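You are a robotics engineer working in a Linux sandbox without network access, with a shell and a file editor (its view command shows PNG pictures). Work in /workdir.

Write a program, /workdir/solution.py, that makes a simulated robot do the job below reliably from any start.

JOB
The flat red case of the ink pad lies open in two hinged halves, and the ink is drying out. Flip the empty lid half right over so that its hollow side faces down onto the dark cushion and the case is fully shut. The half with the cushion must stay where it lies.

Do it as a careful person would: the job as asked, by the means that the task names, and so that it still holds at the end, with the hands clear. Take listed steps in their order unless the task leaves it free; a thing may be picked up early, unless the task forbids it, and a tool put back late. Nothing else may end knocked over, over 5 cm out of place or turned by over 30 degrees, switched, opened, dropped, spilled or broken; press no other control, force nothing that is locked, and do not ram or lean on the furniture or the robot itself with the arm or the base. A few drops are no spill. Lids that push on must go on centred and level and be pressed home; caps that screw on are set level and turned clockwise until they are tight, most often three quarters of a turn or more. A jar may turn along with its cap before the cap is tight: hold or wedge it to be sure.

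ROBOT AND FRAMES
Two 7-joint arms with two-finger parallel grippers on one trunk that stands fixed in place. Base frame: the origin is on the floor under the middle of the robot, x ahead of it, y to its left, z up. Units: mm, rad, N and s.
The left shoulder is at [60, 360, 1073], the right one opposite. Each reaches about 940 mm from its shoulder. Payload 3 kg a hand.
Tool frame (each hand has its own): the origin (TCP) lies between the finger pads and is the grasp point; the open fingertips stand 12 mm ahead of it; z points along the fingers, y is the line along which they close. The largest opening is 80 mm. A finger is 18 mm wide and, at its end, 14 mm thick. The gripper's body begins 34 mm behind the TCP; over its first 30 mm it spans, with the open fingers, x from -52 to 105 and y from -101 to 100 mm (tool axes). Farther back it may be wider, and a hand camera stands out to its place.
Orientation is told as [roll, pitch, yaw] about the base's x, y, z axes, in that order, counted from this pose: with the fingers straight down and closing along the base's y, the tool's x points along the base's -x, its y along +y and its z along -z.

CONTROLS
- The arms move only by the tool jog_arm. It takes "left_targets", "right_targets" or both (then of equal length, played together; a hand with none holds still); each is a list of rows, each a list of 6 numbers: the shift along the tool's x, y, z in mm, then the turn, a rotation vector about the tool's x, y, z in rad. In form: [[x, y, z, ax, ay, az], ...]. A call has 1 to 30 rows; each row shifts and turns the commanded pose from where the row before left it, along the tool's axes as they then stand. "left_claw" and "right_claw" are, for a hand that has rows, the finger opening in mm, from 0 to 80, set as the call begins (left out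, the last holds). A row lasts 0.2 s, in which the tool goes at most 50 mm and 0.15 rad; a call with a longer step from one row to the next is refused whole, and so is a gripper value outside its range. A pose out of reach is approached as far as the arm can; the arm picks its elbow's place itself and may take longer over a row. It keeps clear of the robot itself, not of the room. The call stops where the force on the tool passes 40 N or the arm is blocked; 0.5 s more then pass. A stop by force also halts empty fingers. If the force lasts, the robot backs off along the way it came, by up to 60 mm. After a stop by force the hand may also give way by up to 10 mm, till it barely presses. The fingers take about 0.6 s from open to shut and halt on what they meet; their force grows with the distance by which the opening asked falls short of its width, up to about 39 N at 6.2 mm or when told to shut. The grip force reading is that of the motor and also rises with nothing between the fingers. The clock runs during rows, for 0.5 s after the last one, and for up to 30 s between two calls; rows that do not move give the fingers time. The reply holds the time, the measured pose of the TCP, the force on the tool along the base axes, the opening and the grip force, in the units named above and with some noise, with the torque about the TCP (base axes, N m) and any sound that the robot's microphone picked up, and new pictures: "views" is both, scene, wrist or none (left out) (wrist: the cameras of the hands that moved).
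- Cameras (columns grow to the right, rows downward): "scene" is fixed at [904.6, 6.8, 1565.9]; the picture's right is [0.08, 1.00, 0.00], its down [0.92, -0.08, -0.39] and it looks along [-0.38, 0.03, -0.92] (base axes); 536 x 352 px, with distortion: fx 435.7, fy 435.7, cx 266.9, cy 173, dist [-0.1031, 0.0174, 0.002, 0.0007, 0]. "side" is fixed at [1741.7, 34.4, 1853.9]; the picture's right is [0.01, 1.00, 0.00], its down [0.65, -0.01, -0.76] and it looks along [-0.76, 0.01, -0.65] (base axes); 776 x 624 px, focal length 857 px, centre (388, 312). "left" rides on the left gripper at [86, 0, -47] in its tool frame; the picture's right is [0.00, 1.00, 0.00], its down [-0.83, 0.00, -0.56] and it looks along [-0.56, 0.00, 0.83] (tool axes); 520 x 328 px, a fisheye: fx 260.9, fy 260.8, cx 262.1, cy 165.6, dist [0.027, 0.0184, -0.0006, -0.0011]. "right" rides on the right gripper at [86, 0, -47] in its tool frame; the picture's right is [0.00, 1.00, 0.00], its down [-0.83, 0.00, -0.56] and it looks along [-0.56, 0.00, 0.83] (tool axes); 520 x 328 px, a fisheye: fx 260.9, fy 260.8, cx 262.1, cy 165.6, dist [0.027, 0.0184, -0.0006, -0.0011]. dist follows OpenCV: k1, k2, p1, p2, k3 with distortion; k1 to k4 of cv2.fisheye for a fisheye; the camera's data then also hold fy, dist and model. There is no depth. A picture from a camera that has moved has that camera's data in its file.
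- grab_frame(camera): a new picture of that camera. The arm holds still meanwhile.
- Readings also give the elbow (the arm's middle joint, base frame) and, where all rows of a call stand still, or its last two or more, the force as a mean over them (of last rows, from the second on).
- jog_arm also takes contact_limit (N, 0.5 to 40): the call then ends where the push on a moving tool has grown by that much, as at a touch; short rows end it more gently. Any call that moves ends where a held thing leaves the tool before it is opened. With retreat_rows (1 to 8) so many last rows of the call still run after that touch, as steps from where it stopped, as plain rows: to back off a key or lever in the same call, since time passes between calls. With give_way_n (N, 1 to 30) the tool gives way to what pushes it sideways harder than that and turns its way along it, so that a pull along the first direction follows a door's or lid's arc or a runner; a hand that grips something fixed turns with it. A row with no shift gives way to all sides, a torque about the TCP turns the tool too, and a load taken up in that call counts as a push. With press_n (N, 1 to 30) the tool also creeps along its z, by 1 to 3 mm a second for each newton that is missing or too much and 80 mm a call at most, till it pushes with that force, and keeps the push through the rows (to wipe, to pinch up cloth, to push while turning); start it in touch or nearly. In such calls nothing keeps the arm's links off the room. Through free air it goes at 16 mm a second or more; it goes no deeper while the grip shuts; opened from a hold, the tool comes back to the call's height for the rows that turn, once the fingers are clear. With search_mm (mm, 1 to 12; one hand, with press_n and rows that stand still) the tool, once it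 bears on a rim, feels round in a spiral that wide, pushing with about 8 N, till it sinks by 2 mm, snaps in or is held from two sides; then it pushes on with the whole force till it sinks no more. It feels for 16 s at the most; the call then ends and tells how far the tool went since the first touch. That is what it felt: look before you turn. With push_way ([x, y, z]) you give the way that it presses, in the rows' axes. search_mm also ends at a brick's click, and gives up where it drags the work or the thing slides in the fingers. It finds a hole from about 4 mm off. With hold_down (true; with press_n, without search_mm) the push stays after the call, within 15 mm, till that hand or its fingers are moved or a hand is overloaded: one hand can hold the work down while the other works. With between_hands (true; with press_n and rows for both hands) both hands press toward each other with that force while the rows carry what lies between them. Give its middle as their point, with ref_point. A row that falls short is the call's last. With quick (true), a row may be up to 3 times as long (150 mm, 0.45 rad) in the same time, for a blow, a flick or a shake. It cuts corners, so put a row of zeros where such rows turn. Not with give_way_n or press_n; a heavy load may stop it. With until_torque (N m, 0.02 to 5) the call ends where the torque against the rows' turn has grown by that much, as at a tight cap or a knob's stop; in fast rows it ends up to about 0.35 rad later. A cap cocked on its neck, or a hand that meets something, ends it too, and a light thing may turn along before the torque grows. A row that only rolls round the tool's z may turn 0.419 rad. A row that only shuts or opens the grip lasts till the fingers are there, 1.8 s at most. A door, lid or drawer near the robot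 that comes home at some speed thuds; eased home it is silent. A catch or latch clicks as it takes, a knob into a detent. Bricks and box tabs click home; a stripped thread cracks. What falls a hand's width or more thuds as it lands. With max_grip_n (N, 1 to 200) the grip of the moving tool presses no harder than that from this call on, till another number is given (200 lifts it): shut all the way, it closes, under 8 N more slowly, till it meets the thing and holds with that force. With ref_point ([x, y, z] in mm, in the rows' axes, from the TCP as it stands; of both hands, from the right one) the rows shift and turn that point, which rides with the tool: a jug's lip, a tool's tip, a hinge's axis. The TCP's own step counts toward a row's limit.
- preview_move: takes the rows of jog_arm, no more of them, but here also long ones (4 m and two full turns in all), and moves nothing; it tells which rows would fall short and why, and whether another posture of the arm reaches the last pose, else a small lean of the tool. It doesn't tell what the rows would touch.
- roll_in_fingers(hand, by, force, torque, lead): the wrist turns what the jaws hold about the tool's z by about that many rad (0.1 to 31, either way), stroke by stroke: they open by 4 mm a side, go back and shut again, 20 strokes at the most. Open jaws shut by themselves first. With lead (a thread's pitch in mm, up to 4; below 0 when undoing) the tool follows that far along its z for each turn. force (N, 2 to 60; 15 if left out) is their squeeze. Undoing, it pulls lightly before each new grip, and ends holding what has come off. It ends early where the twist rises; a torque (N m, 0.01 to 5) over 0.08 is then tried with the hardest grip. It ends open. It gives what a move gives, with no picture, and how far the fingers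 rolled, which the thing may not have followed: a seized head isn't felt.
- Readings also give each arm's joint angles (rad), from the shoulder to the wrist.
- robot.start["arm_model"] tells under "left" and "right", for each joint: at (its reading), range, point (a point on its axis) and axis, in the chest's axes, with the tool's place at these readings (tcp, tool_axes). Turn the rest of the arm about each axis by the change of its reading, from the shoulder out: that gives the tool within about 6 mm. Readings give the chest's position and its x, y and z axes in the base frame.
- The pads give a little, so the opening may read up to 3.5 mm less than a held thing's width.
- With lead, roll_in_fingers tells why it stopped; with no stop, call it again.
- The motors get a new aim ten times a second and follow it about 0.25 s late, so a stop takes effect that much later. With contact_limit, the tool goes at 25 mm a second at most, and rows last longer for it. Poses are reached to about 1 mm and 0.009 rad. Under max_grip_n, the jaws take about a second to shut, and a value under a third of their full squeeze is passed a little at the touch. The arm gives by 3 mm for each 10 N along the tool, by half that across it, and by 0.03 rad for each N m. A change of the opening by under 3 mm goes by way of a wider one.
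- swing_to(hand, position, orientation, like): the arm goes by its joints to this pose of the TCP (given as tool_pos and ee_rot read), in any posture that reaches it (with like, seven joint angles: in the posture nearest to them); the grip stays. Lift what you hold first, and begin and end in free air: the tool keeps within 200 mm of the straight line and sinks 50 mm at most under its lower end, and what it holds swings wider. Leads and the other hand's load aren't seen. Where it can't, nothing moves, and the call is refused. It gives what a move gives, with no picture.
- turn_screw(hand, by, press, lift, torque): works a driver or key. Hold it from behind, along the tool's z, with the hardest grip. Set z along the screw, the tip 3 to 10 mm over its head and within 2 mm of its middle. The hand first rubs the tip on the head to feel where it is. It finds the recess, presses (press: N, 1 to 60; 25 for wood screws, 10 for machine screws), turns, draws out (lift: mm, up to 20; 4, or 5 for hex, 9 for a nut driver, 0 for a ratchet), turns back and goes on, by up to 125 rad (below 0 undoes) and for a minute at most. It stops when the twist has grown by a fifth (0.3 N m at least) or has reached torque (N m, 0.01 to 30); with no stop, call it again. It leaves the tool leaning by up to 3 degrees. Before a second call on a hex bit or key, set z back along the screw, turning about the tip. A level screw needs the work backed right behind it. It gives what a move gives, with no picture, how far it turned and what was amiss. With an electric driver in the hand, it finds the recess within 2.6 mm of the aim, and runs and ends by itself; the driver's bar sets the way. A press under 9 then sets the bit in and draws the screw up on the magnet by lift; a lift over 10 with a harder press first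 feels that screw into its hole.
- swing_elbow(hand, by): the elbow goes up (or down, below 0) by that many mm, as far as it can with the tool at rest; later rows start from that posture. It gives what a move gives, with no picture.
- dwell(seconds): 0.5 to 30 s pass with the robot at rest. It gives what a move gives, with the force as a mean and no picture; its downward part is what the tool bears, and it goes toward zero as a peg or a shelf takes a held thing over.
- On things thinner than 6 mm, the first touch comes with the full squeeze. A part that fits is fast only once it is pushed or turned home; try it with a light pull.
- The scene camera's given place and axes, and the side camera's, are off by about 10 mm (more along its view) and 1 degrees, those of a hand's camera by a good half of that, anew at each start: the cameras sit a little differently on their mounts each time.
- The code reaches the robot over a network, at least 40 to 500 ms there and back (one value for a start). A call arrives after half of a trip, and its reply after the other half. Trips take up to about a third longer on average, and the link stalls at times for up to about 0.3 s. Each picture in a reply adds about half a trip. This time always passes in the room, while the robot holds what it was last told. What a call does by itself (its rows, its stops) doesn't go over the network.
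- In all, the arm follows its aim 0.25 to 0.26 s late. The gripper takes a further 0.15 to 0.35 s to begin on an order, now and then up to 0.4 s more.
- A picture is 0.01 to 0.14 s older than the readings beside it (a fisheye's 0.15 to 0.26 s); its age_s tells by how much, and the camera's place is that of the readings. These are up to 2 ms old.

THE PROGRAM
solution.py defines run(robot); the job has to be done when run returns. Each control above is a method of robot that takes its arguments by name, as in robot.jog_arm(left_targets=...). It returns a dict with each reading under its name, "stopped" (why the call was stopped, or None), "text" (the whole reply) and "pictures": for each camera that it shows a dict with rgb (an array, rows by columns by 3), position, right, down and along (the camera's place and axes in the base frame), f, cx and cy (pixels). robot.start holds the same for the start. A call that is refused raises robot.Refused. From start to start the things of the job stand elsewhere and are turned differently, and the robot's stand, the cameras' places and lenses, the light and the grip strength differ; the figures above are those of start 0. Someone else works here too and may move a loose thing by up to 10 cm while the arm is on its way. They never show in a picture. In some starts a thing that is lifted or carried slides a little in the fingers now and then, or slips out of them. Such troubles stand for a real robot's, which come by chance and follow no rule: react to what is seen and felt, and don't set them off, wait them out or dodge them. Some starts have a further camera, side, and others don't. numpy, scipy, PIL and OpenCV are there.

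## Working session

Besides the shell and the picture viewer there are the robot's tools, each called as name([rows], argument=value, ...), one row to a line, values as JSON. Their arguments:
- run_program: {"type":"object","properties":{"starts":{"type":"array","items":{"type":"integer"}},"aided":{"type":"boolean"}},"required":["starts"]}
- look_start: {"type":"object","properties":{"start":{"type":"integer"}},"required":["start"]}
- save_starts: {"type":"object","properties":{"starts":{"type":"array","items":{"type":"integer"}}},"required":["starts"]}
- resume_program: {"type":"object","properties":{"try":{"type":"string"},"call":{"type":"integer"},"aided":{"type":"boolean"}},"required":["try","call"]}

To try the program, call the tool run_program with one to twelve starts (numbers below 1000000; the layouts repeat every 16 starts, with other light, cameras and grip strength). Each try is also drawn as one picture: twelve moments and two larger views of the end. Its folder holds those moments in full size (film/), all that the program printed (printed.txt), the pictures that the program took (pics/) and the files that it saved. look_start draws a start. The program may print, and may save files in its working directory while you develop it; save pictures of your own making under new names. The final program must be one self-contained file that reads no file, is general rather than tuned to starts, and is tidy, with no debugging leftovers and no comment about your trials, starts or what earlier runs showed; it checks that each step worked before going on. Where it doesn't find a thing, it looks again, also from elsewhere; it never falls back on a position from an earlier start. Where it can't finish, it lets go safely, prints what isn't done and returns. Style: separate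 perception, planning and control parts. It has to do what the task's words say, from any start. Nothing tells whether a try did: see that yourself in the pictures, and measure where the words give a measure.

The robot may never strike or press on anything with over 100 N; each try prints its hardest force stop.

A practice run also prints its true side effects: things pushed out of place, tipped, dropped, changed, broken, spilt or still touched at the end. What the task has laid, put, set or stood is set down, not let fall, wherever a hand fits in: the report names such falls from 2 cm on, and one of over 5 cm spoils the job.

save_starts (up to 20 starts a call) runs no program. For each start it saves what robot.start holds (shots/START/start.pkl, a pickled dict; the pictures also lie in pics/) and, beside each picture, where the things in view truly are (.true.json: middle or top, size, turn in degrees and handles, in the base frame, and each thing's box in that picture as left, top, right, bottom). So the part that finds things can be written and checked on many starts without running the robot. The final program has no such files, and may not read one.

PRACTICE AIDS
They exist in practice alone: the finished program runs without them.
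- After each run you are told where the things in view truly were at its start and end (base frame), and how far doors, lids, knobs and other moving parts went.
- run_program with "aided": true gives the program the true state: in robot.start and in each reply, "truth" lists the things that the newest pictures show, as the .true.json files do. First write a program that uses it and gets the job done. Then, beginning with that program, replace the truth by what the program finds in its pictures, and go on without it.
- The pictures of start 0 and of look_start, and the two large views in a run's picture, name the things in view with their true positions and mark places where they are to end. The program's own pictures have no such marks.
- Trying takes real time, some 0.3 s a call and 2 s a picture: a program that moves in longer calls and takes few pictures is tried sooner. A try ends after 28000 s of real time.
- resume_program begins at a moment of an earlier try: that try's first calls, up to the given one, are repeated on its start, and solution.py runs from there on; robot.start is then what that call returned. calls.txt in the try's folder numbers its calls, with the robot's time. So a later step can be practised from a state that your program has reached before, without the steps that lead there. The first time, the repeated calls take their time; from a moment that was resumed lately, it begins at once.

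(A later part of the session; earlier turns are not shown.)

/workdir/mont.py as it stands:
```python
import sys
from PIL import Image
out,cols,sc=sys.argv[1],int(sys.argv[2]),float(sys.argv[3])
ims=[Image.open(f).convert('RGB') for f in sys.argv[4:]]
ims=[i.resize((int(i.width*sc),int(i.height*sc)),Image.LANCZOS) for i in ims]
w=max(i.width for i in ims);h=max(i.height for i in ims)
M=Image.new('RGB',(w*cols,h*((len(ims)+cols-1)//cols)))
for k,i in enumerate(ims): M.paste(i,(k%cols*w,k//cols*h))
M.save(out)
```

run_program(starts=[5,1,2,3,6,7,13,12,0,9,10,4], aided=true)

```text
start 5: the program ran to its end; ended at 42 s after 17 calls; force stops 0; side effects: none; picture: runs/011_start5/film.png
truly, at the start (base frame, mm): ink pad lid middle [763.0, 50.0, 762.0], turned to 179.0 degrees (shut 0.0, open 179.0); ink pad middle [835.0, 50.0, 767.0], turned 90.0 degrees
truly, at the end (base frame, mm): ink pad lid middle [836.0, 50.0, 774.0], turned to -0.0 degrees (shut 0.0, open 179.0); ink pad middle [836.0, 50.0, 767.0], turned 90.0 degrees
truly, parts that move: ink pad lid turns from 0 (shut) to 179 (open) degrees: 179 at the start, -0 to 179 on the way, -0 at the end
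moved 100 before first look
DBG mount [-0.1  8.6 -1.8] [797.1  54.3 764.9] 0.3 179.0 1.5
DBG check 179.0 0.973 1.8; DBG check 140.8 0.975 1.0; DBG check 0.6 0.982 1.7; The ink pad is shut.

start 1: the program ran to its end; ended at 48 s after 28 calls; force stops 0; side effects: none; picture: runs/011_start1/film.png
truly, at the start (base frame, mm): ink pad lid middle [713.0, -50.0, 762.0], turned to 179.0 degrees (shut 0.0, open 179.0); ink pad middle [785.0, -50.0, 767.0], turned 90.0 degrees
truly, at the end (base frame, mm): ink pad lid middle [786.0, -50.0, 774.0], turned to -0.0 degrees (shut 0.0, open 179.0); ink pad middle [786.0, -50.0, 767.0], turned 90.0 degrees
truly, parts that move: ink pad lid turns from 0 (shut) to 179 (open) degrees: 179 at the start, -0 to 179 on the way, -0 at the end
moved between views
DBG mount [ 0.   4.8 -9.7] [744.2 -43.6 764.2] -0.3 179.0 80.5
Setback: the views of the case do not agree
DBG mount [ 0.1  5.5 -0.7] [748.9 -47.5 765. ] 0.1 179.0 1.0
DBG check 179.0 0.981 1.9; DBG check 138.5 0.983 2.4; DBG check 1.0 0.977 0.8; The ink pad is shut.

start 2: the program ran to its end; ended at 47 s after 28 calls; force stops 0; side effects: none; picture: runs/011_start2/film.png
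truly, at the start (base frame, mm): ink pad lid middle [763.0, -50.0, 762.0], turned to 179.0 degrees (shut 0.0, open 179.0); ink pad middle [835.0, -50.0, 767.0], turned 90.0 degrees
truly, at the end (base frame, mm): ink pad lid middle [836.0, -50.0, 774.0], turned to -0.0 degrees (shut 0.0, open 179.0); ink pad middle [836.0, -50.0, 767.0], turned 90.0 degrees
truly, parts that move: ink pad lid turns from 0 (shut) to 179 (open) degrees: 179 at the start, -0 to 179 on the way, -0 at the end
moved before entry
DBG mount [ 0.  -3.   0.8] [ 768.4 -114.4  765.1] 0.4 179.0 3.1
DBG check 179.0 0.976 69.1; Setback: the case has moved
DBG mount [-0.  -1.6 -2.1] [799.6 -52.  768. ] 0.2 179.0 0.9
DBG check 179.0 0.981 3.1; DBG check 136.1 0.984 2.8; DBG check 0.3 0.983 1.8; The ink pad is shut.

start 3: the program crashed; ended at 29 s after 16 calls; force stops 0; side effects: none; picture: runs/011_start3/film.png
truly, at the start (base frame, mm): ink pad lid middle [713.0, -50.0, 762.0], turned to 179.0 degrees (shut 0.0, open 179.0); ink pad middle [785.0, -50.0, 767.0], turned 90.0 degrees
truly, at the end (base frame, mm): ink pad lid middle [713.0, -50.0, 762.0], turned to 179.0 degrees (shut 0.0, open 179.0); ink pad middle [785.0, -50.0, 767.0], turned 90.0 degrees
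truly, parts that move: ink pad lid turns from 0 (shut) to 179 (open) degrees: 179 at the start, 179 to 179 on the way, 179 at the end
moved after entry check
DBG mount [0.1 9.7 4.3] [ 743.2 -145.2  766.2] 0.3 179.0 3.4
DBG check 181.3 0.963 5.9; DBG check 180.9 0.983 97.2; Setback: the case has moved
Traceback (most recent call last):
  File "solution.py", line 571, in run
    _run(P)
    ~~~~^^^
  File "solution.py", line 503, in run
    job.attempt()
    ~~~~~~~~~~~^^
  File "solution.py", line 485, in attempt
    self.search()
    ~~~~~~~~~~~^^
  File "solution.py", line 401, in search
    case = find_case(picture, self.case)
  File "solution.py", line 199, in find_case
    for case in filter(is_plausible, explanations(patch, expected)):
                ~~~~~~^^^^^^^^^^^^^^^^^^^^^^^^^^^^^^^^^^^^^^^^^^^^^
  File "solution.py", line 182, in explanations
    yield fit_case(patch, expected)
          ~~~~~~~~^^^^^^^^^^^^^^^^^
  File "solution.py", line 161, in fit_case
    first = np.array([*guess.hinge, guess.heading] + [guess.opening] * lid_is_free)
                                                     ~~~~~~~~~~~~~~~~^~~~~~~~~~~~~
TypeError: can't multiply sequence by non-int of type 'numpy.bool'

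start 6: the program ran to its end; ended at 42 s after 22 calls; force stops 0; side effects: none; picture: runs/011_start6/film.png
truly, at the start (base frame, mm): ink pad lid middle [763.0, -50.0, 762.0], turned to 179.0 degrees (shut 0.0, open 179.0); ink pad middle [835.0, -50.0, 767.0], turned 90.0 degrees
truly, at the end (base frame, mm): ink pad lid middle [836.0, -50.0, 774.0], turned to -0.0 degrees (shut 0.0, open 179.0); ink pad middle [836.0, -50.0, 767.0], turned 90.0 degrees
truly, parts that move: ink pad lid turns from 0 (shut) to 179 (open) degrees: 179 at the start, -0 to 179 on the way, -0 at the end
no start pictures, no fixed cameras
DBG mount [ 0.1  3.6 11.8] [798.2 -49.6 767.1] 0.5 179.0 0.5
DBG check 179.0 0.974 2.2; DBG check 136.5 0.985 2.6; DBG check 0.4 0.977 1.7; The ink pad is shut.

start 7: the program ran to its end; ended at 61 s after 33 calls; force stops 0; side effects: none; picture: runs/011_start7/film.png
truly, at the start (base frame, mm): ink pad lid middle [763.0, -50.0, 762.0], turned to 179.0 degrees (shut 0.0, open 179.0); ink pad middle [835.0, -50.0, 767.0], turned 90.0 degrees
truly, at the end (base frame, mm): ink pad lid middle [836.0, -50.0, 774.0], turned to -0.0 degrees (shut 0.0, open 179.0); ink pad middle [836.0, -50.0, 767.0], turned 90.0 degrees
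truly, parts that move: ink pad lid turns from 0 (shut) to 179 (open) degrees: 179 at the start, -0 to 179 on the way, -0 at the end
blind midway
DBG mount [-0.1  3.  10.7] [798.1 -45.6 767.3] 0.5 179.0 1.5
DBG check 179.0 0.98 1.5; Setback: the right camera does not show the case
DBG mount [ 0.  -1.2  2.3] [800.4 -45.5 766.6] 0.5 179.0 1.5
DBG check 179.0 0.985 1.6; DBG check 138.9 0.982 2.7; DBG check 0.5 0.992 1.3; The ink pad is shut.

start 13: the program ran to its end; ended at 50 s after 22 calls; force stops 0; side effects: none; picture: runs/011_start13/film.png
truly, at the start (base frame, mm): ink pad lid middle [813.0, 0.0, 762.0], turned to 179.0 degrees (shut 0.0, open 179.0); ink pad middle [885.0, 0.0, 767.0], turned 90.0 degrees
truly, at the end (base frame, mm): ink pad lid middle [886.0, 0.0, 774.0], turned to -0.0 degrees (shut 0.0, open 179.0); ink pad middle [886.0, 0.0, 767.0], turned 90.0 degrees
truly, parts that move: ink pad lid turns from 0 (shut) to 179 (open) degrees: 179 at the start, -0 to 179 on the way, -0 at the end
false ajar
DBG mount [-0.1  8.5 -2.1] [847.1  -0.9 763.1] -0.1 179.0 2.4
DBG check 179.0 0.984 2.5; DBG check 142.1 0.984 2.7; DBG check 1.0 0.975 1.9; DBG check 1.5 0.977 2.7; The ink pad is shut.

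start 12: the program crashed; ended at 32 s after 18 calls; force stops 0; side effects: none; picture: runs/011_start12/film.png
truly, at the start (base frame, mm): ink pad lid middle [763.0, 50.0, 762.0], turned to 179.0 degrees (shut 0.0, open 179.0); ink pad middle [835.0, 50.0, 767.0], turned 90.0 degrees
truly, at the end (base frame, mm): ink pad lid middle [798.0, 50.0, 804.0], turned to 82.4 degrees (shut 0.0, open 179.0); ink pad middle [836.0, 50.0, 767.0], turned 90.0 degrees
truly, parts that move: ink pad lid turns from 0 (shut) to 179 (open) degrees: 179 at the start, 82.4 to 179 on the way, 82.4 at the end
lid left standing
DBG mount [-0.   1.6  3.6] [800.6  45.7 767.1] -0.3 179.0 1.1
DBG check 179.0 0.976 3.5; DBG check 135.9 0.981 2.2; DBG check 90.9 0.965 8.2; Setback: the lid stands open by 91 degrees
Traceback (most recent call last):
  File "solution.py", line 571, in run
    _run(P)
    ~~~~^^^
  File "solution.py", line 503, in run
    job.attempt()
    ~~~~~~~~~~~^^
  File "solution.py", line 485, in attempt
    self.search()
    ~~~~~~~~~~~^^
  File "solution.py", line 401, in search
    case = find_case(picture, self.case)
  File "solution.py", line 199, in find_case
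    for case in filter(is_plausible, explanations(patch, expected)):
                ~~~~~~^^^^^^^^^^^^^^^^^^^^^^^^^^^^^^^^^^^^^^^^^^^^^
  File "solution.py", line 182, in explanations
    yield fit_case(patch, expected)
          ~~~~~~~~^^^^^^^^^^^^^^^^^
  File "solution.py", line 161, in fit_case
    first = np.array([*guess.hinge, guess.heading] + [guess.opening] * lid_is_free)
                                                     ~~~~~~~~~~~~~~~~^~~~~~~~~~~~~
TypeError: can't multiply sequence by non-int of type 'numpy.bool'

start 0: the program ran to its end; ended at 53 s after 27 calls; force stops 0; side effects: none; picture: runs/011_start0/film.png
truly, at the start (base frame, mm): ink pad lid middle [713.0, 0.0, 762.0], turned to 179.0 degrees (shut 0.0, open 179.0); ink pad middle [785.0, 0.0, 767.0], turned 90.0 degrees
truly, at the end (base frame, mm): ink pad lid middle [819.0, -1.0, 774.0], turned to -0.0 degrees (shut 0.0, open 179.0); ink pad middle [819.0, -1.0, 767.0], turned 91.0 degrees
truly, parts that move: ink pad lid turns from 0 (shut) to 179 (open) degrees: 179 at the start, -0 to 179 on the way, -0 at the end
pushed in 30
after push [([746.0, -1.0, 762.0], None, 179.0)]
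DBG mount [ 0.  -4.3 -4.1] [783.1  -0.9 766.6] 1.2 179.0 2.3
DBG check 179.0 0.993 2.0; DBG check 135.4 0.985 3.3; DBG check 0.7 0.975 3.1; The ink pad is shut.

start 9: the program ran to its end; ended at 56 s after 27 calls; force stops 0; side effects: none; picture: runs/011_start9/film.png
truly, at the start (base frame, mm): ink pad lid middle [713.0, 0.0, 762.0], turned to 179.0 degrees (shut 0.0, open 179.0); ink pad middle [785.0, 0.0, 767.0], turned 90.0 degrees
truly, at the end (base frame, mm): ink pad lid middle [810.0, -14.0, 774.0], turned to -0.0 degrees (shut 0.0, open 179.0); ink pad middle [810.0, -14.0, 767.0], turned 82.0 degrees
truly, parts that move: ink pad lid turns from 0 (shut) to 179 (open) degrees: 179 at the start, -0 to 179 on the way, -0 at the end
turned
after push [([738.0, -3.0, 762.0], None, 179.0)]
DBG mount [ 0.1 -0.2 22.5] [770.5 -10.3 767.1] -8.2 179.0 1.2
DBG check 179.0 0.977 2.0; DBG check 139.2 0.984 2.1; DBG check 0.3 0.977 1.3; The ink pad is shut.

start 10: the program ran to its end; ended at 54 s after 27 calls; force stops 0; side effects: none; picture: runs/011_start10/film.png
truly, at the start (base frame, mm): ink pad lid middle [713.0, 0.0, 762.0], turned to 179.0 degrees (shut 0.0, open 179.0); ink pad middle [785.0, 0.0, 767.0], turned 90.0 degrees
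truly, at the end (base frame, mm): ink pad lid middle [811.0, 13.0, 774.0], turned to -0.0 degrees (shut 0.0, open 179.0); ink pad middle [811.0, 13.0, 767.0], turned 98.0 degrees
truly, parts that move: ink pad lid turns from 0 (shut) to 179 (open) degrees: 179 at the start, -0 to 179 on the way, -0 at the end
turned other way
after push [([738.0, 3.0, 762.0], None, 179.0)]
DBG mount [-0.  -2.1 -1.3] [773.    8.5 766.6] 8.3 179.0 2.0
DBG check 179.0 0.981 1.8; DBG check 140.0 0.987 3.0; DBG check 0.2 0.976 4.0; The ink pad is shut.

start 4: the program ran to its end; ended at 98 s after 58 calls; force stops 1, the hardest at 40 N; side effects: ink pad was pushed out of place; picture: runs/011_start4/film.png
truly, at the start (base frame, mm): ink pad lid middle [713.0, -50.0, 762.0], turned to 179.0 degrees (shut 0.0, open 179.0); ink pad middle [785.0, -50.0, 767.0], turned 90.0 degrees
truly, at the end (base frame, mm): ink pad lid middle [781.0, -51.0, 762.0], turned to 179.0 degrees (shut 0.0, open 179.0); ink pad middle [853.0, -50.0, 767.0], turned 90.0 degrees
truly, parts that move: ink pad lid turns from 0 (shut) to 179 (open) degrees: 179 at the start, 179 to 179 on the way, 179 at the end
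pushed in 70
after push [([781.0, -51.0, 762.0], None, 179.0)]
DBG mount [ 0.1 -4.8 -2.1] [817.3 -49.2 768.5] 0.1 179.0 3.4
DBG check 179.0 0.985 1.9; Setback: the right hand was stopped: stopped in row 2 (right hand): the force on the tool changed by as much as was asked; the commanded pose now lies on the row's line, as far along as the tool got
DBG mount [0.  0.9 0.4] [816.8 -49.  767.5] 0.2 179.0 1.7
DBG check 179.0 0.991 1.9; Setback: the right hand was stopped: stopped in row 2 (right hand): the force on the tool changed by as much as was asked; the commanded pose now lies on the row's line, as far along as the tool got
DBG mount [ 0.  -0.1 -1.2] [815.9 -49.  768.1] 0.4 179.0 2.0
DBG check 179.0 0.986 1.4; Setback: the right hand was stopped: stopped in row 2 (right hand): the force on the tool passed its limit at 40 N (the readings are from after the stop); the commanded pose is now the measured one
DBG mount [-0.   0.5  0.1] [815.7 -49.5 767.7] 0.2 179.0 1.5
DBG check 179.0 0.99 1.8; Setback: the right hand was stopped: stopped in row 2 (right hand): the force on the tool changed by as much as was asked; the commanded pose now lies on the row's line, as far along as the tool got
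Not done: the ink pad's lid is not shut, or could not be seen to be.
```

```bash
cd /workdir && wc -l main.py harness.py && cat main.py
```

```text
  511 main.py
   60 harness.py
  571 total
"""Shut an ink pad whose open lid hangs over the table's edge.

The shut fingers of one hand go under the lid and carry it round its hinge until it
falls onto the cushion. The case is found by fitting its outline to the red patch in a
picture. Lengths are in mm and angles in degrees, except in the robot's own calls.
"""
import itertools
from dataclasses import dataclass, replace

import cv2
import numpy as np
from scipy.optimize import least_squares
from scipy.spatial.transform import Rotation

# The case: each half is WIDTH along the hinge and reaches DEPTH away from it.
WIDTH, DEPTH, HALF_HEIGHT = 110.0, 71.0, 7.5
CUSHION_RISE, CUSHION_INSET = 5.5, 5.0
FLAT_OPEN = 179.0
SHUT_WITHIN = 2.5

# The robot. Points on the hand are in the tool frame.
SIDES = {"left": 1, "right": -1}
SHOULDER_X, SHOULDER_Y = 60.0, 360.0
FINGERS_DOWN = np.diag([-1.0, 1.0, -1.0])
CAMERA_PLACE, CAMERA_SIGHT = np.array([86.0, 0.0, -47.0]), np.array([-0.56, 0.0, 0.83])
UPPER_TIP, LOWER_TIP = np.array([9.0, 0.0, 12.0]), np.array([-9.0, 0.0, 12.0])
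LEVEL_HAND_JOINTS = [0.8, 0.7, -0.25, 1.8, -2.25, 0.7, -0.3]


class Setback(Exception):
    """A step did not end as it should."""


# ---------------------------------------------------------------- perception

SURE_MATCH, LEAST_MATCH = 0.96, 0.92


@dataclass(frozen=True)
class Case:
    """Where the ink pad lies and how far it is open."""
    hinge: np.ndarray   # middle of the hinge line
    heading: float      # direction from the hinge across the cushion
    opening: float      # 0 is shut
    match: float = 0.0  # overlap of its outline with the one seen, 0 to 1

    def point(self, ahead, left, up):
        """Base coordinates of points that are given from the hinge."""
        c, s = cos_sin(self.heading)
        return self.hinge + np.stack([c * ahead - s * left, s * ahead + c * left, up], axis=-1)

    def halves(self):
        """Corners of the cushion half and of the lid."""
        reach, side, level = np.array(list(itertools.product((1.0, DEPTH), (-WIDTH / 2, WIDTH / 2), (0, 1)))).T
        depth = HALF_HEIGHT * level
        tray = self.point(reach, side, -depth)
        cushion = self.point(np.clip(reach, 1 + CUSHION_INSET, DEPTH - CUSHION_INSET),
                             side - np.sign(side) * CUSHION_INSET, CUSHION_RISE * level)
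        c, s = cos_sin(self.opening)
        return np.vstack([tray, cushion]), self.point(c * reach - s * depth, side, s * reach + c * depth)

    def shifted(self, by):
        return replace(self, hinge=self.hinge + by)

    def distance_to(self, other):
        """How far apart the cushion halves lie, at the worst corner."""
        return np.linalg.norm(self.halves()[0] - other.halves()[0], axis=1).max()


def cos_sin(angle):
    return np.cos(np.radians(angle)), np.sin(np.radians(angle))


def camera_axes(picture):
    return np.array([picture["right"], picture["down"], picture["along"]], float).T


def pixel_rays(picture, pixels):
    """Unit rays in the base frame through the given (column, row) pixels."""
    lens = np.array([[picture["f"], 0, picture["cx"]],
                     [0, picture.get("fy", picture["f"]), picture["cy"]], [0, 0, 1]], float)
    undistort = cv2.fisheye.undistortPoints if picture.get("model") == "fisheye" else cv2.undistortPoints
    flat = undistort(np.asarray(pixels, float).reshape(-1, 1, 2), lens,
                     np.asarray(picture.get("dist", np.zeros(4)), float)).reshape(-1, 2)
    rays = np.c_[flat, np.ones(len(flat))] @ camera_axes(picture).T
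    return rays / np.linalg.norm(rays, axis=1, keepdims=True)


def outside_by(points, polygon):
    """How far points lie outside a convex, anticlockwise polygon; below 0 inside."""
    edges = np.roll(polygon, -1, axis=0) - polygon
    normals = np.c_[edges[:, 1], -edges[:, 0]] / (np.linalg.norm(edges, axis=1, keepdims=True) + 1e-9)
    return (points @ normals.T - (polygon * normals).sum(axis=1)).max(axis=1)


class Patch:
    """A red patch of a picture, as an ideal camera aimed at its middle would see it."""

    def __init__(self, picture, contour):
        self.eye, self.focal = np.asarray(picture["position"], float), picture["f"]
        rays = pixel_rays(picture, contour[::max(1, len(contour) // 120)])
        self.sight = rays.mean(axis=0) / np.linalg.norm(rays.mean(axis=0))
        across = np.cross(picture["down"], self.sight)
        across /= np.linalg.norm(across)
        self.axes = np.array([across, np.cross(self.sight, across), self.sight])
        self.outline = self.project(self.eye + rays)
        filled = cv2.drawContours(np.zeros(picture["rgb"].shape[:2], np.uint8), [contour], 0, 1, cv2.FILLED)
        rows, columns = (index[::7] for index in np.nonzero(filled))
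        self.inside = self.project(self.eye + pixel_rays(picture, np.c_[columns, rows]))
        self.brightness = picture["rgb"][rows, columns, 0]

    def project(self, points):
        local = (points - self.eye) @ self.axes.T
        return self.focal * local[:, :2] / np.maximum(local[:, 2:], 1.0e-3)

    def shapes(self, case):
        """The outlines that the two halves of this case would have."""
        corners = [self.project(half) for half in case.halves()]
        return [c[cv2.convexHull(c.astype(np.float32), returnPoints=False).ravel()] for c in corners]

    def misfit(self, case):
        """Signed distance in pixels from each point of the patch's outline to the case's."""
        return np.minimum(*(outside_by(self.outline, shape) for shape in self.shapes(case)))

    def overlap(self, case):
        """Area that the patch and the case have in common, as a share of what they cover."""
        size, scale = 300, 100 / np.abs(self.outline).max()
        seen, expected = np.zeros((2, size, size), np.uint8)
        for canvas, shapes in ((seen, [self.outline]), (expected, self.shapes(case))):
            for shape in shapes:
                cv2.fillPoly(canvas, [np.clip(shape * scale + size / 2, -1e4, 1e4).round().astype(np.int32)], 1)
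        return (seen & expected).sum() / (seen | expected).sum()

    def lid_is_brighter(self, case):
        cushion, lid = (self.brightness[outside_by(self.inside, shape) < 0] for shape in self.shapes(case))
        return len(cushion) > 0 and len(lid) > 0 and np.median(lid) > np.median(cushion)


def red_patches(picture):
    """The largest red patches of a picture, cut out at several levels. Wood tones do not count."""
    red, green, blue = cv2.GaussianBlur(picture["rgb"].astype(np.float32), (0, 0), 0.7).transpose(2, 0, 1)
    redness = red - green - np.abs(green - blue)
    peak = max(np.percentile(redness, 99.9), 60.0)
    for share in (0.21, 0.14, 0.3):
        mask = (redness > share * peak).astype(np.uint8)
        mask = cv2.morphologyEx(mask, cv2.MORPH_CLOSE, np.ones((5, 5), np.uint8))
        mask = cv2.morphologyEx(mask, cv2.MORPH_OPEN, np.ones((3, 3), np.uint8))
        contours = cv2.findContours(mask, cv2.RETR_EXTERNAL, cv2.CHAIN_APPROX_NONE)[0]
        for contour in sorted(contours, key=cv2.contourArea, reverse=True)[:2]:
            if cv2.contourArea(contour) > 250:
                yield Patch(picture, contour)


def fit_case(patch, guess):
    """Move a guessed case until its outline is the patch's. A lid that lies flat open stays so."""
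    lid_is_free = guess.opening != FLAT_OPEN

    def case_of(values):
        return Case(values[:3], values[3], values[4] if lid_is_free else FLAT_OPEN)

    first = np.array([*guess.hinge, guess.heading] + [guess.opening] * lid_is_free)
    fit = least_squares(lambda change: patch.misfit(case_of(first + 10 * change)), np.zeros(len(first)),
                        loss="soft_l1", max_nfev=60, ftol=1e-5)
    case = case_of(first + 10 * fit.x)
    return replace(case, heading=(case.heading + 180) % 360 - 180, match=patch.overlap(case))


def fit_open_case(patch):
    """The flat open case that explains a patch, with no idea beforehand of where it lies."""
    solid_angle = cv2.contourArea(patch.outline.astype(np.float32)) / patch.focal ** 2
    middle = patch.eye + patch.sight * np.sqrt(2 * WIDTH * DEPTH * max(-patch.sight[2], 0.1) / solid_angle)
    best = max((fit_case(patch, Case(middle, heading, FLAT_OPEN)) for heading in (0, 45, 90, 135)),
               key=lambda case: case.match)
    if not patch.lid_is_brighter(best):
        best = replace(best, heading=best.heading + 180)
    return fit_case(patch, best)


def explanations(patch, expected):
    """Cases that may have made this patch, the likeliest first."""
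    if expected is not None:
        yield fit_case(patch, expected)
    yield fit_open_case(patch)
    if expected is not None:
        for opening in (0, 45, 90, 135):
            yield fit_case(patch, replace(expected, opening=opening))


def is_plausible(case):
    x, y, z = case.hinge
    before_robot = x > 0 and np.hypot(x, y) < 1200 and 400 < z < 1100
    return before_robot and case.match >= LEAST_MATCH and -10 < case.opening < 185


def find_case(picture, expected=None):
    """The case as a picture shows it, or None."""
    found = []
    for patch in red_patches(picture):
        for case in filter(is_plausible, explanations(patch, expected)):
            if case.match >= SURE_MATCH:
                return case
            found.append(case)
    return max(found, key=lambda case: case.match, default=None)


def mount_error(sightings):
    """By how much a hand's camera sits elsewhere than given, in its own axes.

    Each sighting is (case, camera axes). The error turns with the camera while the case
    lies still, so views at different tilts tell the two apart.
    """
    terms = [np.c_[np.eye(3), -axes] for _, axes in sightings] + [np.c_[np.zeros((3, 3)), 0.1 * np.eye(3)]]
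    seen = [case.hinge for case, _ in sightings] + [np.zeros(3)]
    return np.linalg.lstsq(np.vstack(terms), np.concatenate(seen), rcond=None)[0][3:]


# ------------------------------------------------------------------ planning
# A pose is (TCP position, tool axes as columns).

FAR_VIEW, STEEP_VIEW, LOW_VIEW = (20, 310), (40, 230), (-5, 230)  # pitch of the fingers, distance
SWEEP_RADIUS = 54.0
UNDER_LID, RAISED, PAST_BALANCE = 208, 145, 45  # openings at which the fingertip's arc starts, halts and ends


def nearer_side(case):
    return "left" if case.hinge[1] > 0 else "right"


def aside_pose(side):
    """Where a hand is out of the other's way and out of the fixed cameras' view of the middle."""
    return np.array([SHOULDER_X + 420, SIDES[side] * (SHOULDER_Y + 90), 1030.0]), FINGERS_DOWN


def lookout_poses(side):
    """Places from which a hand's camera surveys what lies ahead of the robot."""
    return [(np.array([x, SIDES[side] * y, 1060.0]), FINGERS_DOWN) for x, y in ((620, 400), (660, 120))]


class Planner:
    """Poses for one hand at the case, with the fingers toward it and the camera on top."""

    def __init__(self, side, case):
        self.case = case
        # The wrist can hold the hand level only while it points outward of the arm's own line.
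        sign = SIDES[side]
        bearing = np.degrees(np.arctan2(case.hinge[1] - sign * SHOULDER_Y, case.hinge[0] - SHOULDER_X))
        self.yaw = sign * np.clip(sign * case.heading, sign * bearing + 20, sign * bearing + 45)

    def pose(self, place, pitch, tool_point):
        """The pose that has a point of the hand at a place, the fingers dipping by pitch."""
        axes = Rotation.from_euler("zyz", [180, 90 + pitch, self.yaw], degrees=True).as_matrix()
        return place - axes @ tool_point, axes

    def view(self, pitch, distance):
        return self.pose(self.case.hinge, pitch, CAMERA_PLACE + distance * CAMERA_SIGHT)

    def on_arc(self, opening, back=0.0):
        """The fingertip on its circle round the hinge. The hand dips as it comes over the table."""
        c, s = cos_sin(opening)
        place = self.case.point(SWEEP_RADIUS * c - back, 0.0, SWEEP_RADIUS * s)
        return self.pose(place, np.interp(opening, [PAST_BALANCE, 150], [25, 5]), UPPER_TIP)

    def before_lid(self):
        return self.on_arc(UNDER_LID, back=50.0)

    def arc(self, first, last):
        return [self.on_arc(opening) for opening in np.linspace(first, last, int(abs(first - last) / 4.5) + 2)]

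    def arc_back(self, position):
        """The way back along the arc from the place on it that is nearest to a TCP position."""
        nearest = min(range(PAST_BALANCE, UNDER_LID + 1), key=lambda at: np.linalg.norm(self.on_arc(at)[0] - position))
        return self.arc(nearest, UNDER_LID)

    def way_out(self, pose):
        """Level away from the case until the fingers are clear of the lid, then up."""
        position, axes = pose
        forward = np.array([*cos_sin(self.yaw), 0.0])
        gap = (self.case.hinge - position) @ forward
        return [(position - forward * max(0.0, DEPTH + 70 - gap), axes), self.view(*FAR_VIEW)]

    def over_lid(self, height):
        """The fingertip over the shut lid's outer face."""
        return self.pose(self.case.point(0.35 * DEPTH, 0.0, HALF_HEIGHT + height), 35, LOWER_TIP)

    def clear_above(self):
        return self.pose(self.case.point(-40.0, 0.0, DEPTH + 30), 25, UPPER_TIP)


def rows_through(start, poses, longest=35.0, widest=np.radians(7)):
    """The rows of jog_arm that lead from a pose through the given ones."""
    position, axes = start
    rows = []
    for goal, goal_axes in poses:
        turn = Rotation.from_matrix(axes.T @ goal_axes).as_rotvec()
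        count = int(max(np.linalg.norm(goal - position) / longest, np.linalg.norm(turn) / widest)) + 1
        for _ in range(count):
            rows.append(np.r_[axes.T @ (goal - position) / count, turn / count].tolist())
            axes = axes @ Rotation.from_rotvec(turn / count).as_matrix()
        position = goal
    return rows


# ------------------------------------------------------------------- control

TOUCH_N = 6.0
ATTEMPTS = 4


def take_picture(robot, camera):
    return robot.grab_frame(camera=camera)["pictures"][camera]


class Hand:
    """One arm with its gripper and camera."""

    def __init__(self, robot, side):
        self.robot, self.side, self.reading = robot, side, robot.start
        self.mount_error = np.zeros(3)

    @property
    def pose(self):
        turn = Rotation.from_euler("xyz", self.reading[f"{self.side}_ee_rot"])
        return np.array(self.reading[f"{self.side}_tool_pos"], float), turn.as_matrix() @ FINGERS_DOWN

    def jog(self, poses, **options):
        """Go through the poses as far as possible; returns why the move was stopped, or None."""
        rows = rows_through(self.pose, poses)
        for first in range(0, len(rows), 30):
            self.reading = self.robot.jog_arm(**{f"{self.side}_targets": rows[first:first + 30]}, **options)
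            if self.reading["stopped"]:
                return self.reading["stopped"]
        return None

    def move(self, poses, **options):
        """Go through the poses and make sure of having arrived."""
        stopped = self.jog(poses, **options)
        if stopped:
            raise Setback(f"the {self.side} hand was stopped: {stopped}")
        if np.linalg.norm(self.pose[0] - poses[-1][0]) > 12:
            raise Setback(f"the {self.side} hand did not reach its place")

    def swing(self, pose, joints):
        """Go to a pose through free air, in the posture nearest to the given joint angles."""
        position, axes = pose
        orientation = Rotation.from_matrix(axes @ FINGERS_DOWN).as_euler("xyz")
        self.reading = self.robot.swing_to(hand=self.side, position=position.tolist(),
                                           orientation=orientation.tolist(), like=list(joints))
        if self.reading["stopped"]:
            raise Setback(f"the {self.side} arm was stopped: {self.reading['stopped']}")

    def shut_fingers(self):
        self.move([self.pose] * 3, **{f"{self.side}_claw": 0})

    def sight(self, expected):
        """The case as this hand's camera shows it, and the camera's axes."""
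        for _ in range(2):
            picture = take_picture(self.robot, self.side)
            axes = camera_axes(picture)
            correction = axes @ self.mount_error
            case = find_case(picture, expected.shifted(-correction))
            if case is not None:
                return case.shifted(correction), axes
        raise Setback(f"the {self.side} camera does not show the case")


class Job:
    """The steps of shutting the ink pad, each checked before the next."""

    def __init__(self, robot):
        self.robot = robot
        self.hands = {side: Hand(robot, side) for side in SIDES}
        self.fixed_cameras = [name for name in robot.start["pictures"] if name not in SIDES]
        self.hand = None  # the hand that is at the case
        self.case = None  # the case as last seen

    @property
    def plan(self):
        return Planner(self.hand.side, self.case)

    def pictures(self):
        """Pictures to search: as the cameras stand, then with the hands aside, then from other places."""
        if self.case is None:
            yield from self.robot.start["pictures"].values()
        if self.hand is not None:
            for camera in [self.hand.side] + self.fixed_cameras:
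                yield take_picture(self.robot, camera)
        self.leave()
        for side, hand in self.hands.items():
            hand.move([aside_pose(side)])
        for camera in self.fixed_cameras:
            yield take_picture(self.robot, camera)
        for side, hand in self.hands.items():
            for pose in lookout_poses(side):
                hand.move([pose])
                yield take_picture(self.robot, side)
            hand.move([aside_pose(side)])

    def search(self):
        """Find roughly where the case lies."""
        for picture in self.pictures():
            case = find_case(picture, self.case)
            if case is not None:
                self.case = case
                return
        raise Setback("the case is not to be seen")

    def leave(self):
        """Send the working hand aside, in the posture that it started in."""
        if self.hand is not None:
            self.hand.swing(aside_pose(self.hand.side), self.robot.start[f"{self.hand.side}_joint angles"])
            self.hand = None

    def approach(self):
        """Bring the nearer hand before the case, the other one out of its way."""
        side = nearer_side(self.case)
        if self.hand is not None and self.hand.side != side and abs(self.case.hinge[1]) > 25:
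            self.leave()
        if self.hand is None:
            other = next(name for name in SIDES if name != side)
            self.hands[other].move([aside_pose(other)])
        hand = self.hand or self.hands[side]
        hand.swing(Planner(hand.side, self.case).view(*FAR_VIEW), LEVEL_HAND_JOINTS)
        self.hand = hand
        hand.shut_fingers()

    def measure(self):
        """See the case at three tilts: two give the camera's mount error, the third must agree."""
        sightings = [self.hand.sight(self.case)]
        for view in (STEEP_VIEW, LOW_VIEW):
            self.case = sightings[-1][0]
            self.hand.move([self.plan.view(*view)])
            sightings.append(self.hand.sight(self.case))
        error = mount_error(sightings[1:])
        first, _, last = (case.shifted(axes @ error) for case, axes in sightings)
        print("DBG mount", error.round(1), last.hinge.round(1), round(last.heading, 1), round(last.opening, 1), round(first.distance_to(last), 1))
        if np.linalg.norm(error) > 40 or first.distance_to(last) > 8:
            self.case = sightings[-1][0]
            raise Setback("the views of the case do not agree")
        self.hand.mount_error += error
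        self.case = last

    def check(self, expected_opening):
        """See how far the lid is open; the cushion half must lie where it did."""
        seen, _ = self.hand.sight(replace(self.case, opening=expected_opening))
        print("DBG check", round(seen.opening, 1), round(seen.match, 3), round(seen.distance_to(self.case), 1), end="; ")
        if seen.distance_to(self.case) > 12:
            raise Setback("the case has moved")
        self.case = replace(self.case, opening=seen.opening)

    def reach_under_lid(self):
        self.hand.move([self.plan.before_lid()], contact_limit=TOUCH_N)
        self.check(self.case.opening)
        self.hand.move([self.plan.on_arc(UNDER_LID)], contact_limit=TOUCH_N)

    def flip_lid(self):
        """Carry the lid past its balance, so that it falls shut. After a setback, ease it down again."""
        try:
            self.hand.move(self.plan.arc(UNDER_LID, RAISED), contact_limit=TOUCH_N)
            self.check(min(self.case.opening, RAISED))
            if self.case.opening > RAISED + 15:
                raise Setback("the lid did not rise with the fingers")
            stopped = self.hand.jog(self.plan.arc(RAISED, PAST_BALANCE), contact_limit=TOUCH_N)
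            if stopped:
                raise Setback(f"the lid does not go over: {stopped}")
        except Setback:
            self.hand.jog(self.plan.arc_back(self.hand.pose[0]), contact_limit=TOUCH_N)
            raise

    def press_lid(self):
        """Press a lid home that has stayed ajar."""
        self.hand.move([self.plan.clear_above(), self.plan.over_lid(40)], contact_limit=TOUCH_N)
        self.hand.jog([self.plan.over_lid(-6)], contact_limit=TOUCH_N / 2)
        self.hand.jog([self.plan.over_lid(40)])

    def inspect(self):
        """Draw back to where a gap under the lid would show, and look."""
        self.hand.move([self.plan.clear_above(), self.plan.view(*LOW_VIEW)])
        self.check(0.0)

    def back_away(self):
        if self.hand is not None:
            self.hand.jog(self.plan.way_out(self.hand.pose))

    def attempt(self):
        self.search()
        self.approach()
        self.measure()
        if self.case.opening > PAST_BALANCE:
            self.reach_under_lid()
            self.flip_lid()
            self.inspect()
        if SHUT_WITHIN < self.case.opening <= PAST_BALANCE:
            self.press_lid()
            self.inspect()
        if self.case.opening > SHUT_WITHIN:
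            raise Setback(f"the lid stands open by {self.case.opening:.0f} degrees")


def run(robot):
    job = Job(robot)
    for _ in range(ATTEMPTS):
        try:
            job.attempt()
        except (Setback, robot.Refused) as reason:
            print(f"Setback: {reason}")
            job.back_away()
        else:
            job.back_away()
            print("The ink pad is shut.")
            return
    print("Not done: the ink pad's lid is not shut, or could not be seen to be.")
```

```bash
cd /workdir && cat harness.py && ls runs | tail -20
```

```text
# ---- throwaway test harness
_run = run
class Proxy:
    def __init__(s, robot):
        s.r = robot; s.Refused = robot.Refused; s.start = dict(robot.start); s.n = 0; s.tweak = lambda n, cam, p: p
    def __getattr__(s, k): return getattr(s.r, k)
    def grab_frame(s, camera):
        r = s.r.grab_frame(camera=camera); s.n += 1
        r['pictures'][camera] = s.tweak(s.n, camera, dict(r['pictures'][camera])); return r
def shift(p, d): return {**p, 'position': p['position'] + np.array(d, float)}
def blank(p): return {**p, 'rgb': p['rgb'][..., [1, 1, 2]].copy()}
def push(robot, P, pts):
    H = np.array([t for t in robot.start['truth'] if t['name'] == 'ink pad lid'][0]['pivot'])
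    c = Case(H, 0, 179); side = nearer_side(c); other = 'left' if side == 'right' else 'right'
    h, o = Hand(robot, side), Hand(robot, other); pl = Planner(side, c)
    o.move([aside_pose(other)]); h.swing(pl.view(*FAR_VIEW), LEVEL_HAND_JOINTS); h.shut_fingers()
    for k, q in enumerate(pts):
        g = pl.pose(H + q, 35, LOWER_TIP)
        h.jog([g], **({'contact_limit': 10} if 0 < k else {}))
    h.jog([pl.view(*FAR_VIEW)])
    h.swing(aside_pose(side), robot.start[side + '_joint angles'])
    h.jog([h.pose], views='both', **{side + '_claw': 80})
    print('after push', [(t['centre'], t.get('yaw'), t.get('now')) for t in h.reading['truth'] if 'ink' in t['name']])
    P.start.update({k: v for k, v in h.reading.items() if k != 'pictures'})
def run(robot):
    global PAST_BALANCE
    P = Proxy(robot); key = round(robot.start['left_tool_pos'][0], 1)
    no = {548.3: 0, 594.2: 1, 498.5: 2, 585.6: 3, 580.7: 4, 614.5: 5, 564.1: 6, 655.0: 7, 529.3: 8, 571.1: 9, 481.0: 10, 478.8: 11, 481.9: 12, 606.9: 13, 562.8: 14, 549.3: 15}
    i = no[min(no, key=lambda k: abs(k - key))]
    def moved(d, until):
        P.start['pictures'] = {k: shift(p, d) for k, p in robot.start['pictures'].items()}
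        P.tweak = lambda n, cam, p: shift(p, d) if n <= until else p
    if i == 5: print('moved 100 before first look'); moved([0, -100, 0], 0)
    if i == 1: print('moved between views'); moved([0, 80, 0], 2)
    if i == 2: print('moved before entry'); moved([-30, -60, 0], 3)
    if i == 3: print('moved after entry check'); moved([0, -95, 0], 4)
    if i == 6:
        print('no start pictures, no fixed cameras'); P.start['pictures'] = {k: blank(p) for k, p in robot.start['pictures'].items() if k != 'side'}
        P.tweak = lambda n, cam, p: p if cam in SIDES else blank(p)
    if i == 7: print('blind midway'); P.tweak = lambda n, cam, p: blank(p) if n in (5, 6) else p
    if i == 13:
        print('false ajar'); old = Job.inspect; cnt = []
        def insp(s):
            old(s)
            if not cnt: cnt.append(1); s.case = replace(s.case, opening=6.0)
        Job.inspect = insp
    if i == 12:
        print('lid left standing'); old = Planner.arc; cnt = []
        def arc(s, a, b):
            if b == PAST_BALANCE and not cnt: cnt.append(1); b = 92
            return old(s, a, b)
        Planner.arc = arc
    if i == 0: print('pushed in 30'); push(robot, P, [[-110, 0, -16], [-82, 0, -16], [-50, 0, -16], [-100, 0, -16]])
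    if i == 9: print('turned'); push(robot, P, [[-110, 55, -16], [-82, 55, -16], [-50, 55, -16], [-100, 55, -16]])
    if i == 10: print('turned other way'); push(robot, P, [[-110, -55, -16], [-82, -55, -16], [-50, -55, -16], [-100, -55, -16]])
    if i == 4: print('pushed in 70'); push(robot, P, [[-110, 0, -6], [-82, 0, -6], [-10, 0, -6], [-60, 0, 30]])
    if i == 8: print('never seen'); P.start['pictures'] = {k: blank(p) for k, p in robot.start['pictures'].items()}; P.tweak = lambda n, cam, p: blank(p)
    _run(P)
010_start204
010_start205
010_start206
010_start207
010_start208
010_start209
010_start210
010_start211
011_start0
011_start1
011_start10
011_start12
011_start13
011_start2
011_start3
011_start4
011_start5
011_start6
011_start7
011_start9
```

```bash
cd /workdir && python3 - <<'E'
s=open('main.py').read()
s=s.replace('''    first = np.array([*guess.hinge, guess.heading] + [guess.opening] * lid_is_free)
''','''    first = np.array([*guess.hinge, guess.heading] + ([guess.opening] if lid_is_free else []))
''')
open('main.py','w').write(s)
E
cat main.py harness.py > solution.py; python3 -c "import ast;ast.parse(open('solution.py').read())"
```

```text
(no output)
```

run_program(starts=[3,12,8], aided=true)

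```text
start 3: the program ran to its end; ended at 57 s after 32 calls; force stops 0; side effects: none; picture: runs/012_start3/film.png
truly, at the start (base frame, mm): ink pad lid middle [713.0, -50.0, 762.0], turned to 179.0 degrees (shut 0.0, open 179.0); ink pad middle [785.0, -50.0, 767.0], turned 90.0 degrees
truly, at the end (base frame, mm): ink pad lid middle [786.0, -50.0, 774.0], turned to -0.0 degrees (shut 0.0, open 179.0); ink pad middle [786.0, -50.0, 767.0], turned 90.0 degrees
truly, parts that move: ink pad lid turns from 0 (shut) to 179 (open) degrees: 179 at the start, -0 to 179 on the way, -0 at the end
moved after entry check
DBG mount [-0.   8.4  0.2] [ 744.5 -143.8  772.4] -0.2 183.5 1.0
DBG check 181.6 0.971 4.0; DBG check 180.0 0.985 95.6; Setback: the case has moved
DBG mount [-0.  -1.2  5.4] [746.8 -48.9 766.2] -0.0 179.9 2.9
DBG check 180.4 0.986 1.3; DBG check 142.1 0.98 2.8; DBG check 1.8 0.979 3.9; The ink pad is shut.

start 12: the program ran to its end; ended at 57 s after 44 calls; force stops 0; side effects: none; picture: runs/012_start12/film.png
truly, at the start (base frame, mm): ink pad lid middle [763.0, 50.0, 762.0], turned to 179.0 degrees (shut 0.0, open 179.0); ink pad middle [835.0, 50.0, 767.0], turned 90.0 degrees
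truly, at the end (base frame, mm): ink pad lid middle [798.0, 50.0, 804.0], turned to 82.8 degrees (shut 0.0, open 179.0); ink pad middle [836.0, 50.0, 767.0], turned 90.0 degrees
truly, parts that move: ink pad lid turns from 0 (shut) to 179 (open) degrees: 179 at the start, 82.8 to 179 on the way, 82.8 at the end
lid left standing
DBG mount [0.  2.5 3.7] [800.2  46.7 766.9] -0.0 179.0 2.1
DBG check 179.0 0.979 1.5; DBG check 135.9 0.978 1.3; DBG check 91.8 0.966 8.0; Setback: the lid stands open by 92 degrees
DBG mount [ 0.1 -7.8 -6.9] [804.7  46.3 775.9] 1.5 92.2 8.3
Setback: the views of the case do not agree
DBG mount [ 0.1 -6.5 -6.4] [804.   46.2 774.7] 2.0 91.9 8.3
Setback: the views of the case do not agree
DBG mount [ 0.1 -6.6 -6.4] [804.3  46.2 774.4] 1.5 92.2 8.3
Setback: the views of the case do not agree
Not done: the ink pad's lid is not shut, or could not be seen to be.

start 8: the program ran to its end; ended at 92 s after 56 calls; force stops 0; side effects: none; picture: runs/012_start8/film.png
truly, at the start (base frame, mm): ink pad lid middle [813.0, -50.0, 762.0], turned to 179.0 degrees (shut 0.0, open 179.0)
truly, at the end (base frame, mm): ink pad lid middle [813.0, -50.0, 762.0], turned to 179.0 degrees (shut 0.0, open 179.0)
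truly, parts that move: ink pad lid turns from 0 (shut) to 179 (open) degrees: 179 at the start, 179 to 179 on the way, 179 at the end
never seen
Setback: the case is not to be seen
Setback: the case is not to be seen
Setback: the case is not to be seen
Setback: the case is not to be seen
Not done: the ink pad's lid is not shut, or could not be seen to be.
```

```bash
cd /workdir && ls runs/012_start12/pics | head -40; cat runs/012_start12/calls.txt | head -50; python3 mont.py /tmp/m.png 3 1 $(ls runs/012_start12/pics/*left.png | sed -n 2,10p)
```

```text
000_left.json
000_left.png
000_right.json
000_right.png
000_scene.json
000_scene.png
000_side.json
000_side.png
005_left.json
005_left.png
007_left.json
007_left.png
010_left.json
010_left.png
012_left.json
012_left.png
016_left.json
016_left.png
020_left.json
020_left.png
022_left.json
022_left.png
026_left.json
026_left.png
028_left.json
028_left.png
031_left.json
031_left.png
033_left.json
033_left.png
036_left.json
036_left.png
039_left.json
039_left.png
041_left.json
041_left.png
043_left.json
043_left.png
047_left.json
047_left.png
1 3.0 s jog_arm
2 6.9 s swing_to
3 8.7 s jog_arm
4 8.8 s grab_frame
5 10.2 s jog_arm
6 10.3 s grab_frame
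7 12.7 s jog_arm
8 12.8 s grab_frame
9 16.6 s jog_arm
10 16.7 s grab_frame
11 19.5 s jog_arm
12 23.4 s jog_arm
13 23.5 s grab_frame
14 27.1 s jog_arm
15 29.3 s jog_arm
16 29.5 s grab_frame
17 31.9 s jog_arm
18 32.0 s grab_frame
19 33.0 s swing_to
20 34.3 s jog_arm
21 34.4 s grab_frame
22 36.0 s jog_arm
23 36.1 s grab_frame
24 38.3 s jog_arm
25 38.5 s grab_frame
26 40.3 s jog_arm
27 40.4 s grab_frame
28 41.5 s swing_to
29 42.8 s jog_arm
30 42.9 s grab_frame
31 44.3 s jog_arm
32 44.4 s grab_frame
33 46.6 s jog_arm
34 46.8 s grab_frame
35 48.5 s jog_arm
36 48.7 s grab_frame
37 50.0 s swing_to
38 51.2 s jog_arm
39 51.4 s grab_frame
40 52.8 s jog_arm
41 52.9 s grab_frame
42 55.1 s jog_arm
43 55.2 s grab_frame
44 57.0 s jog_arm
```

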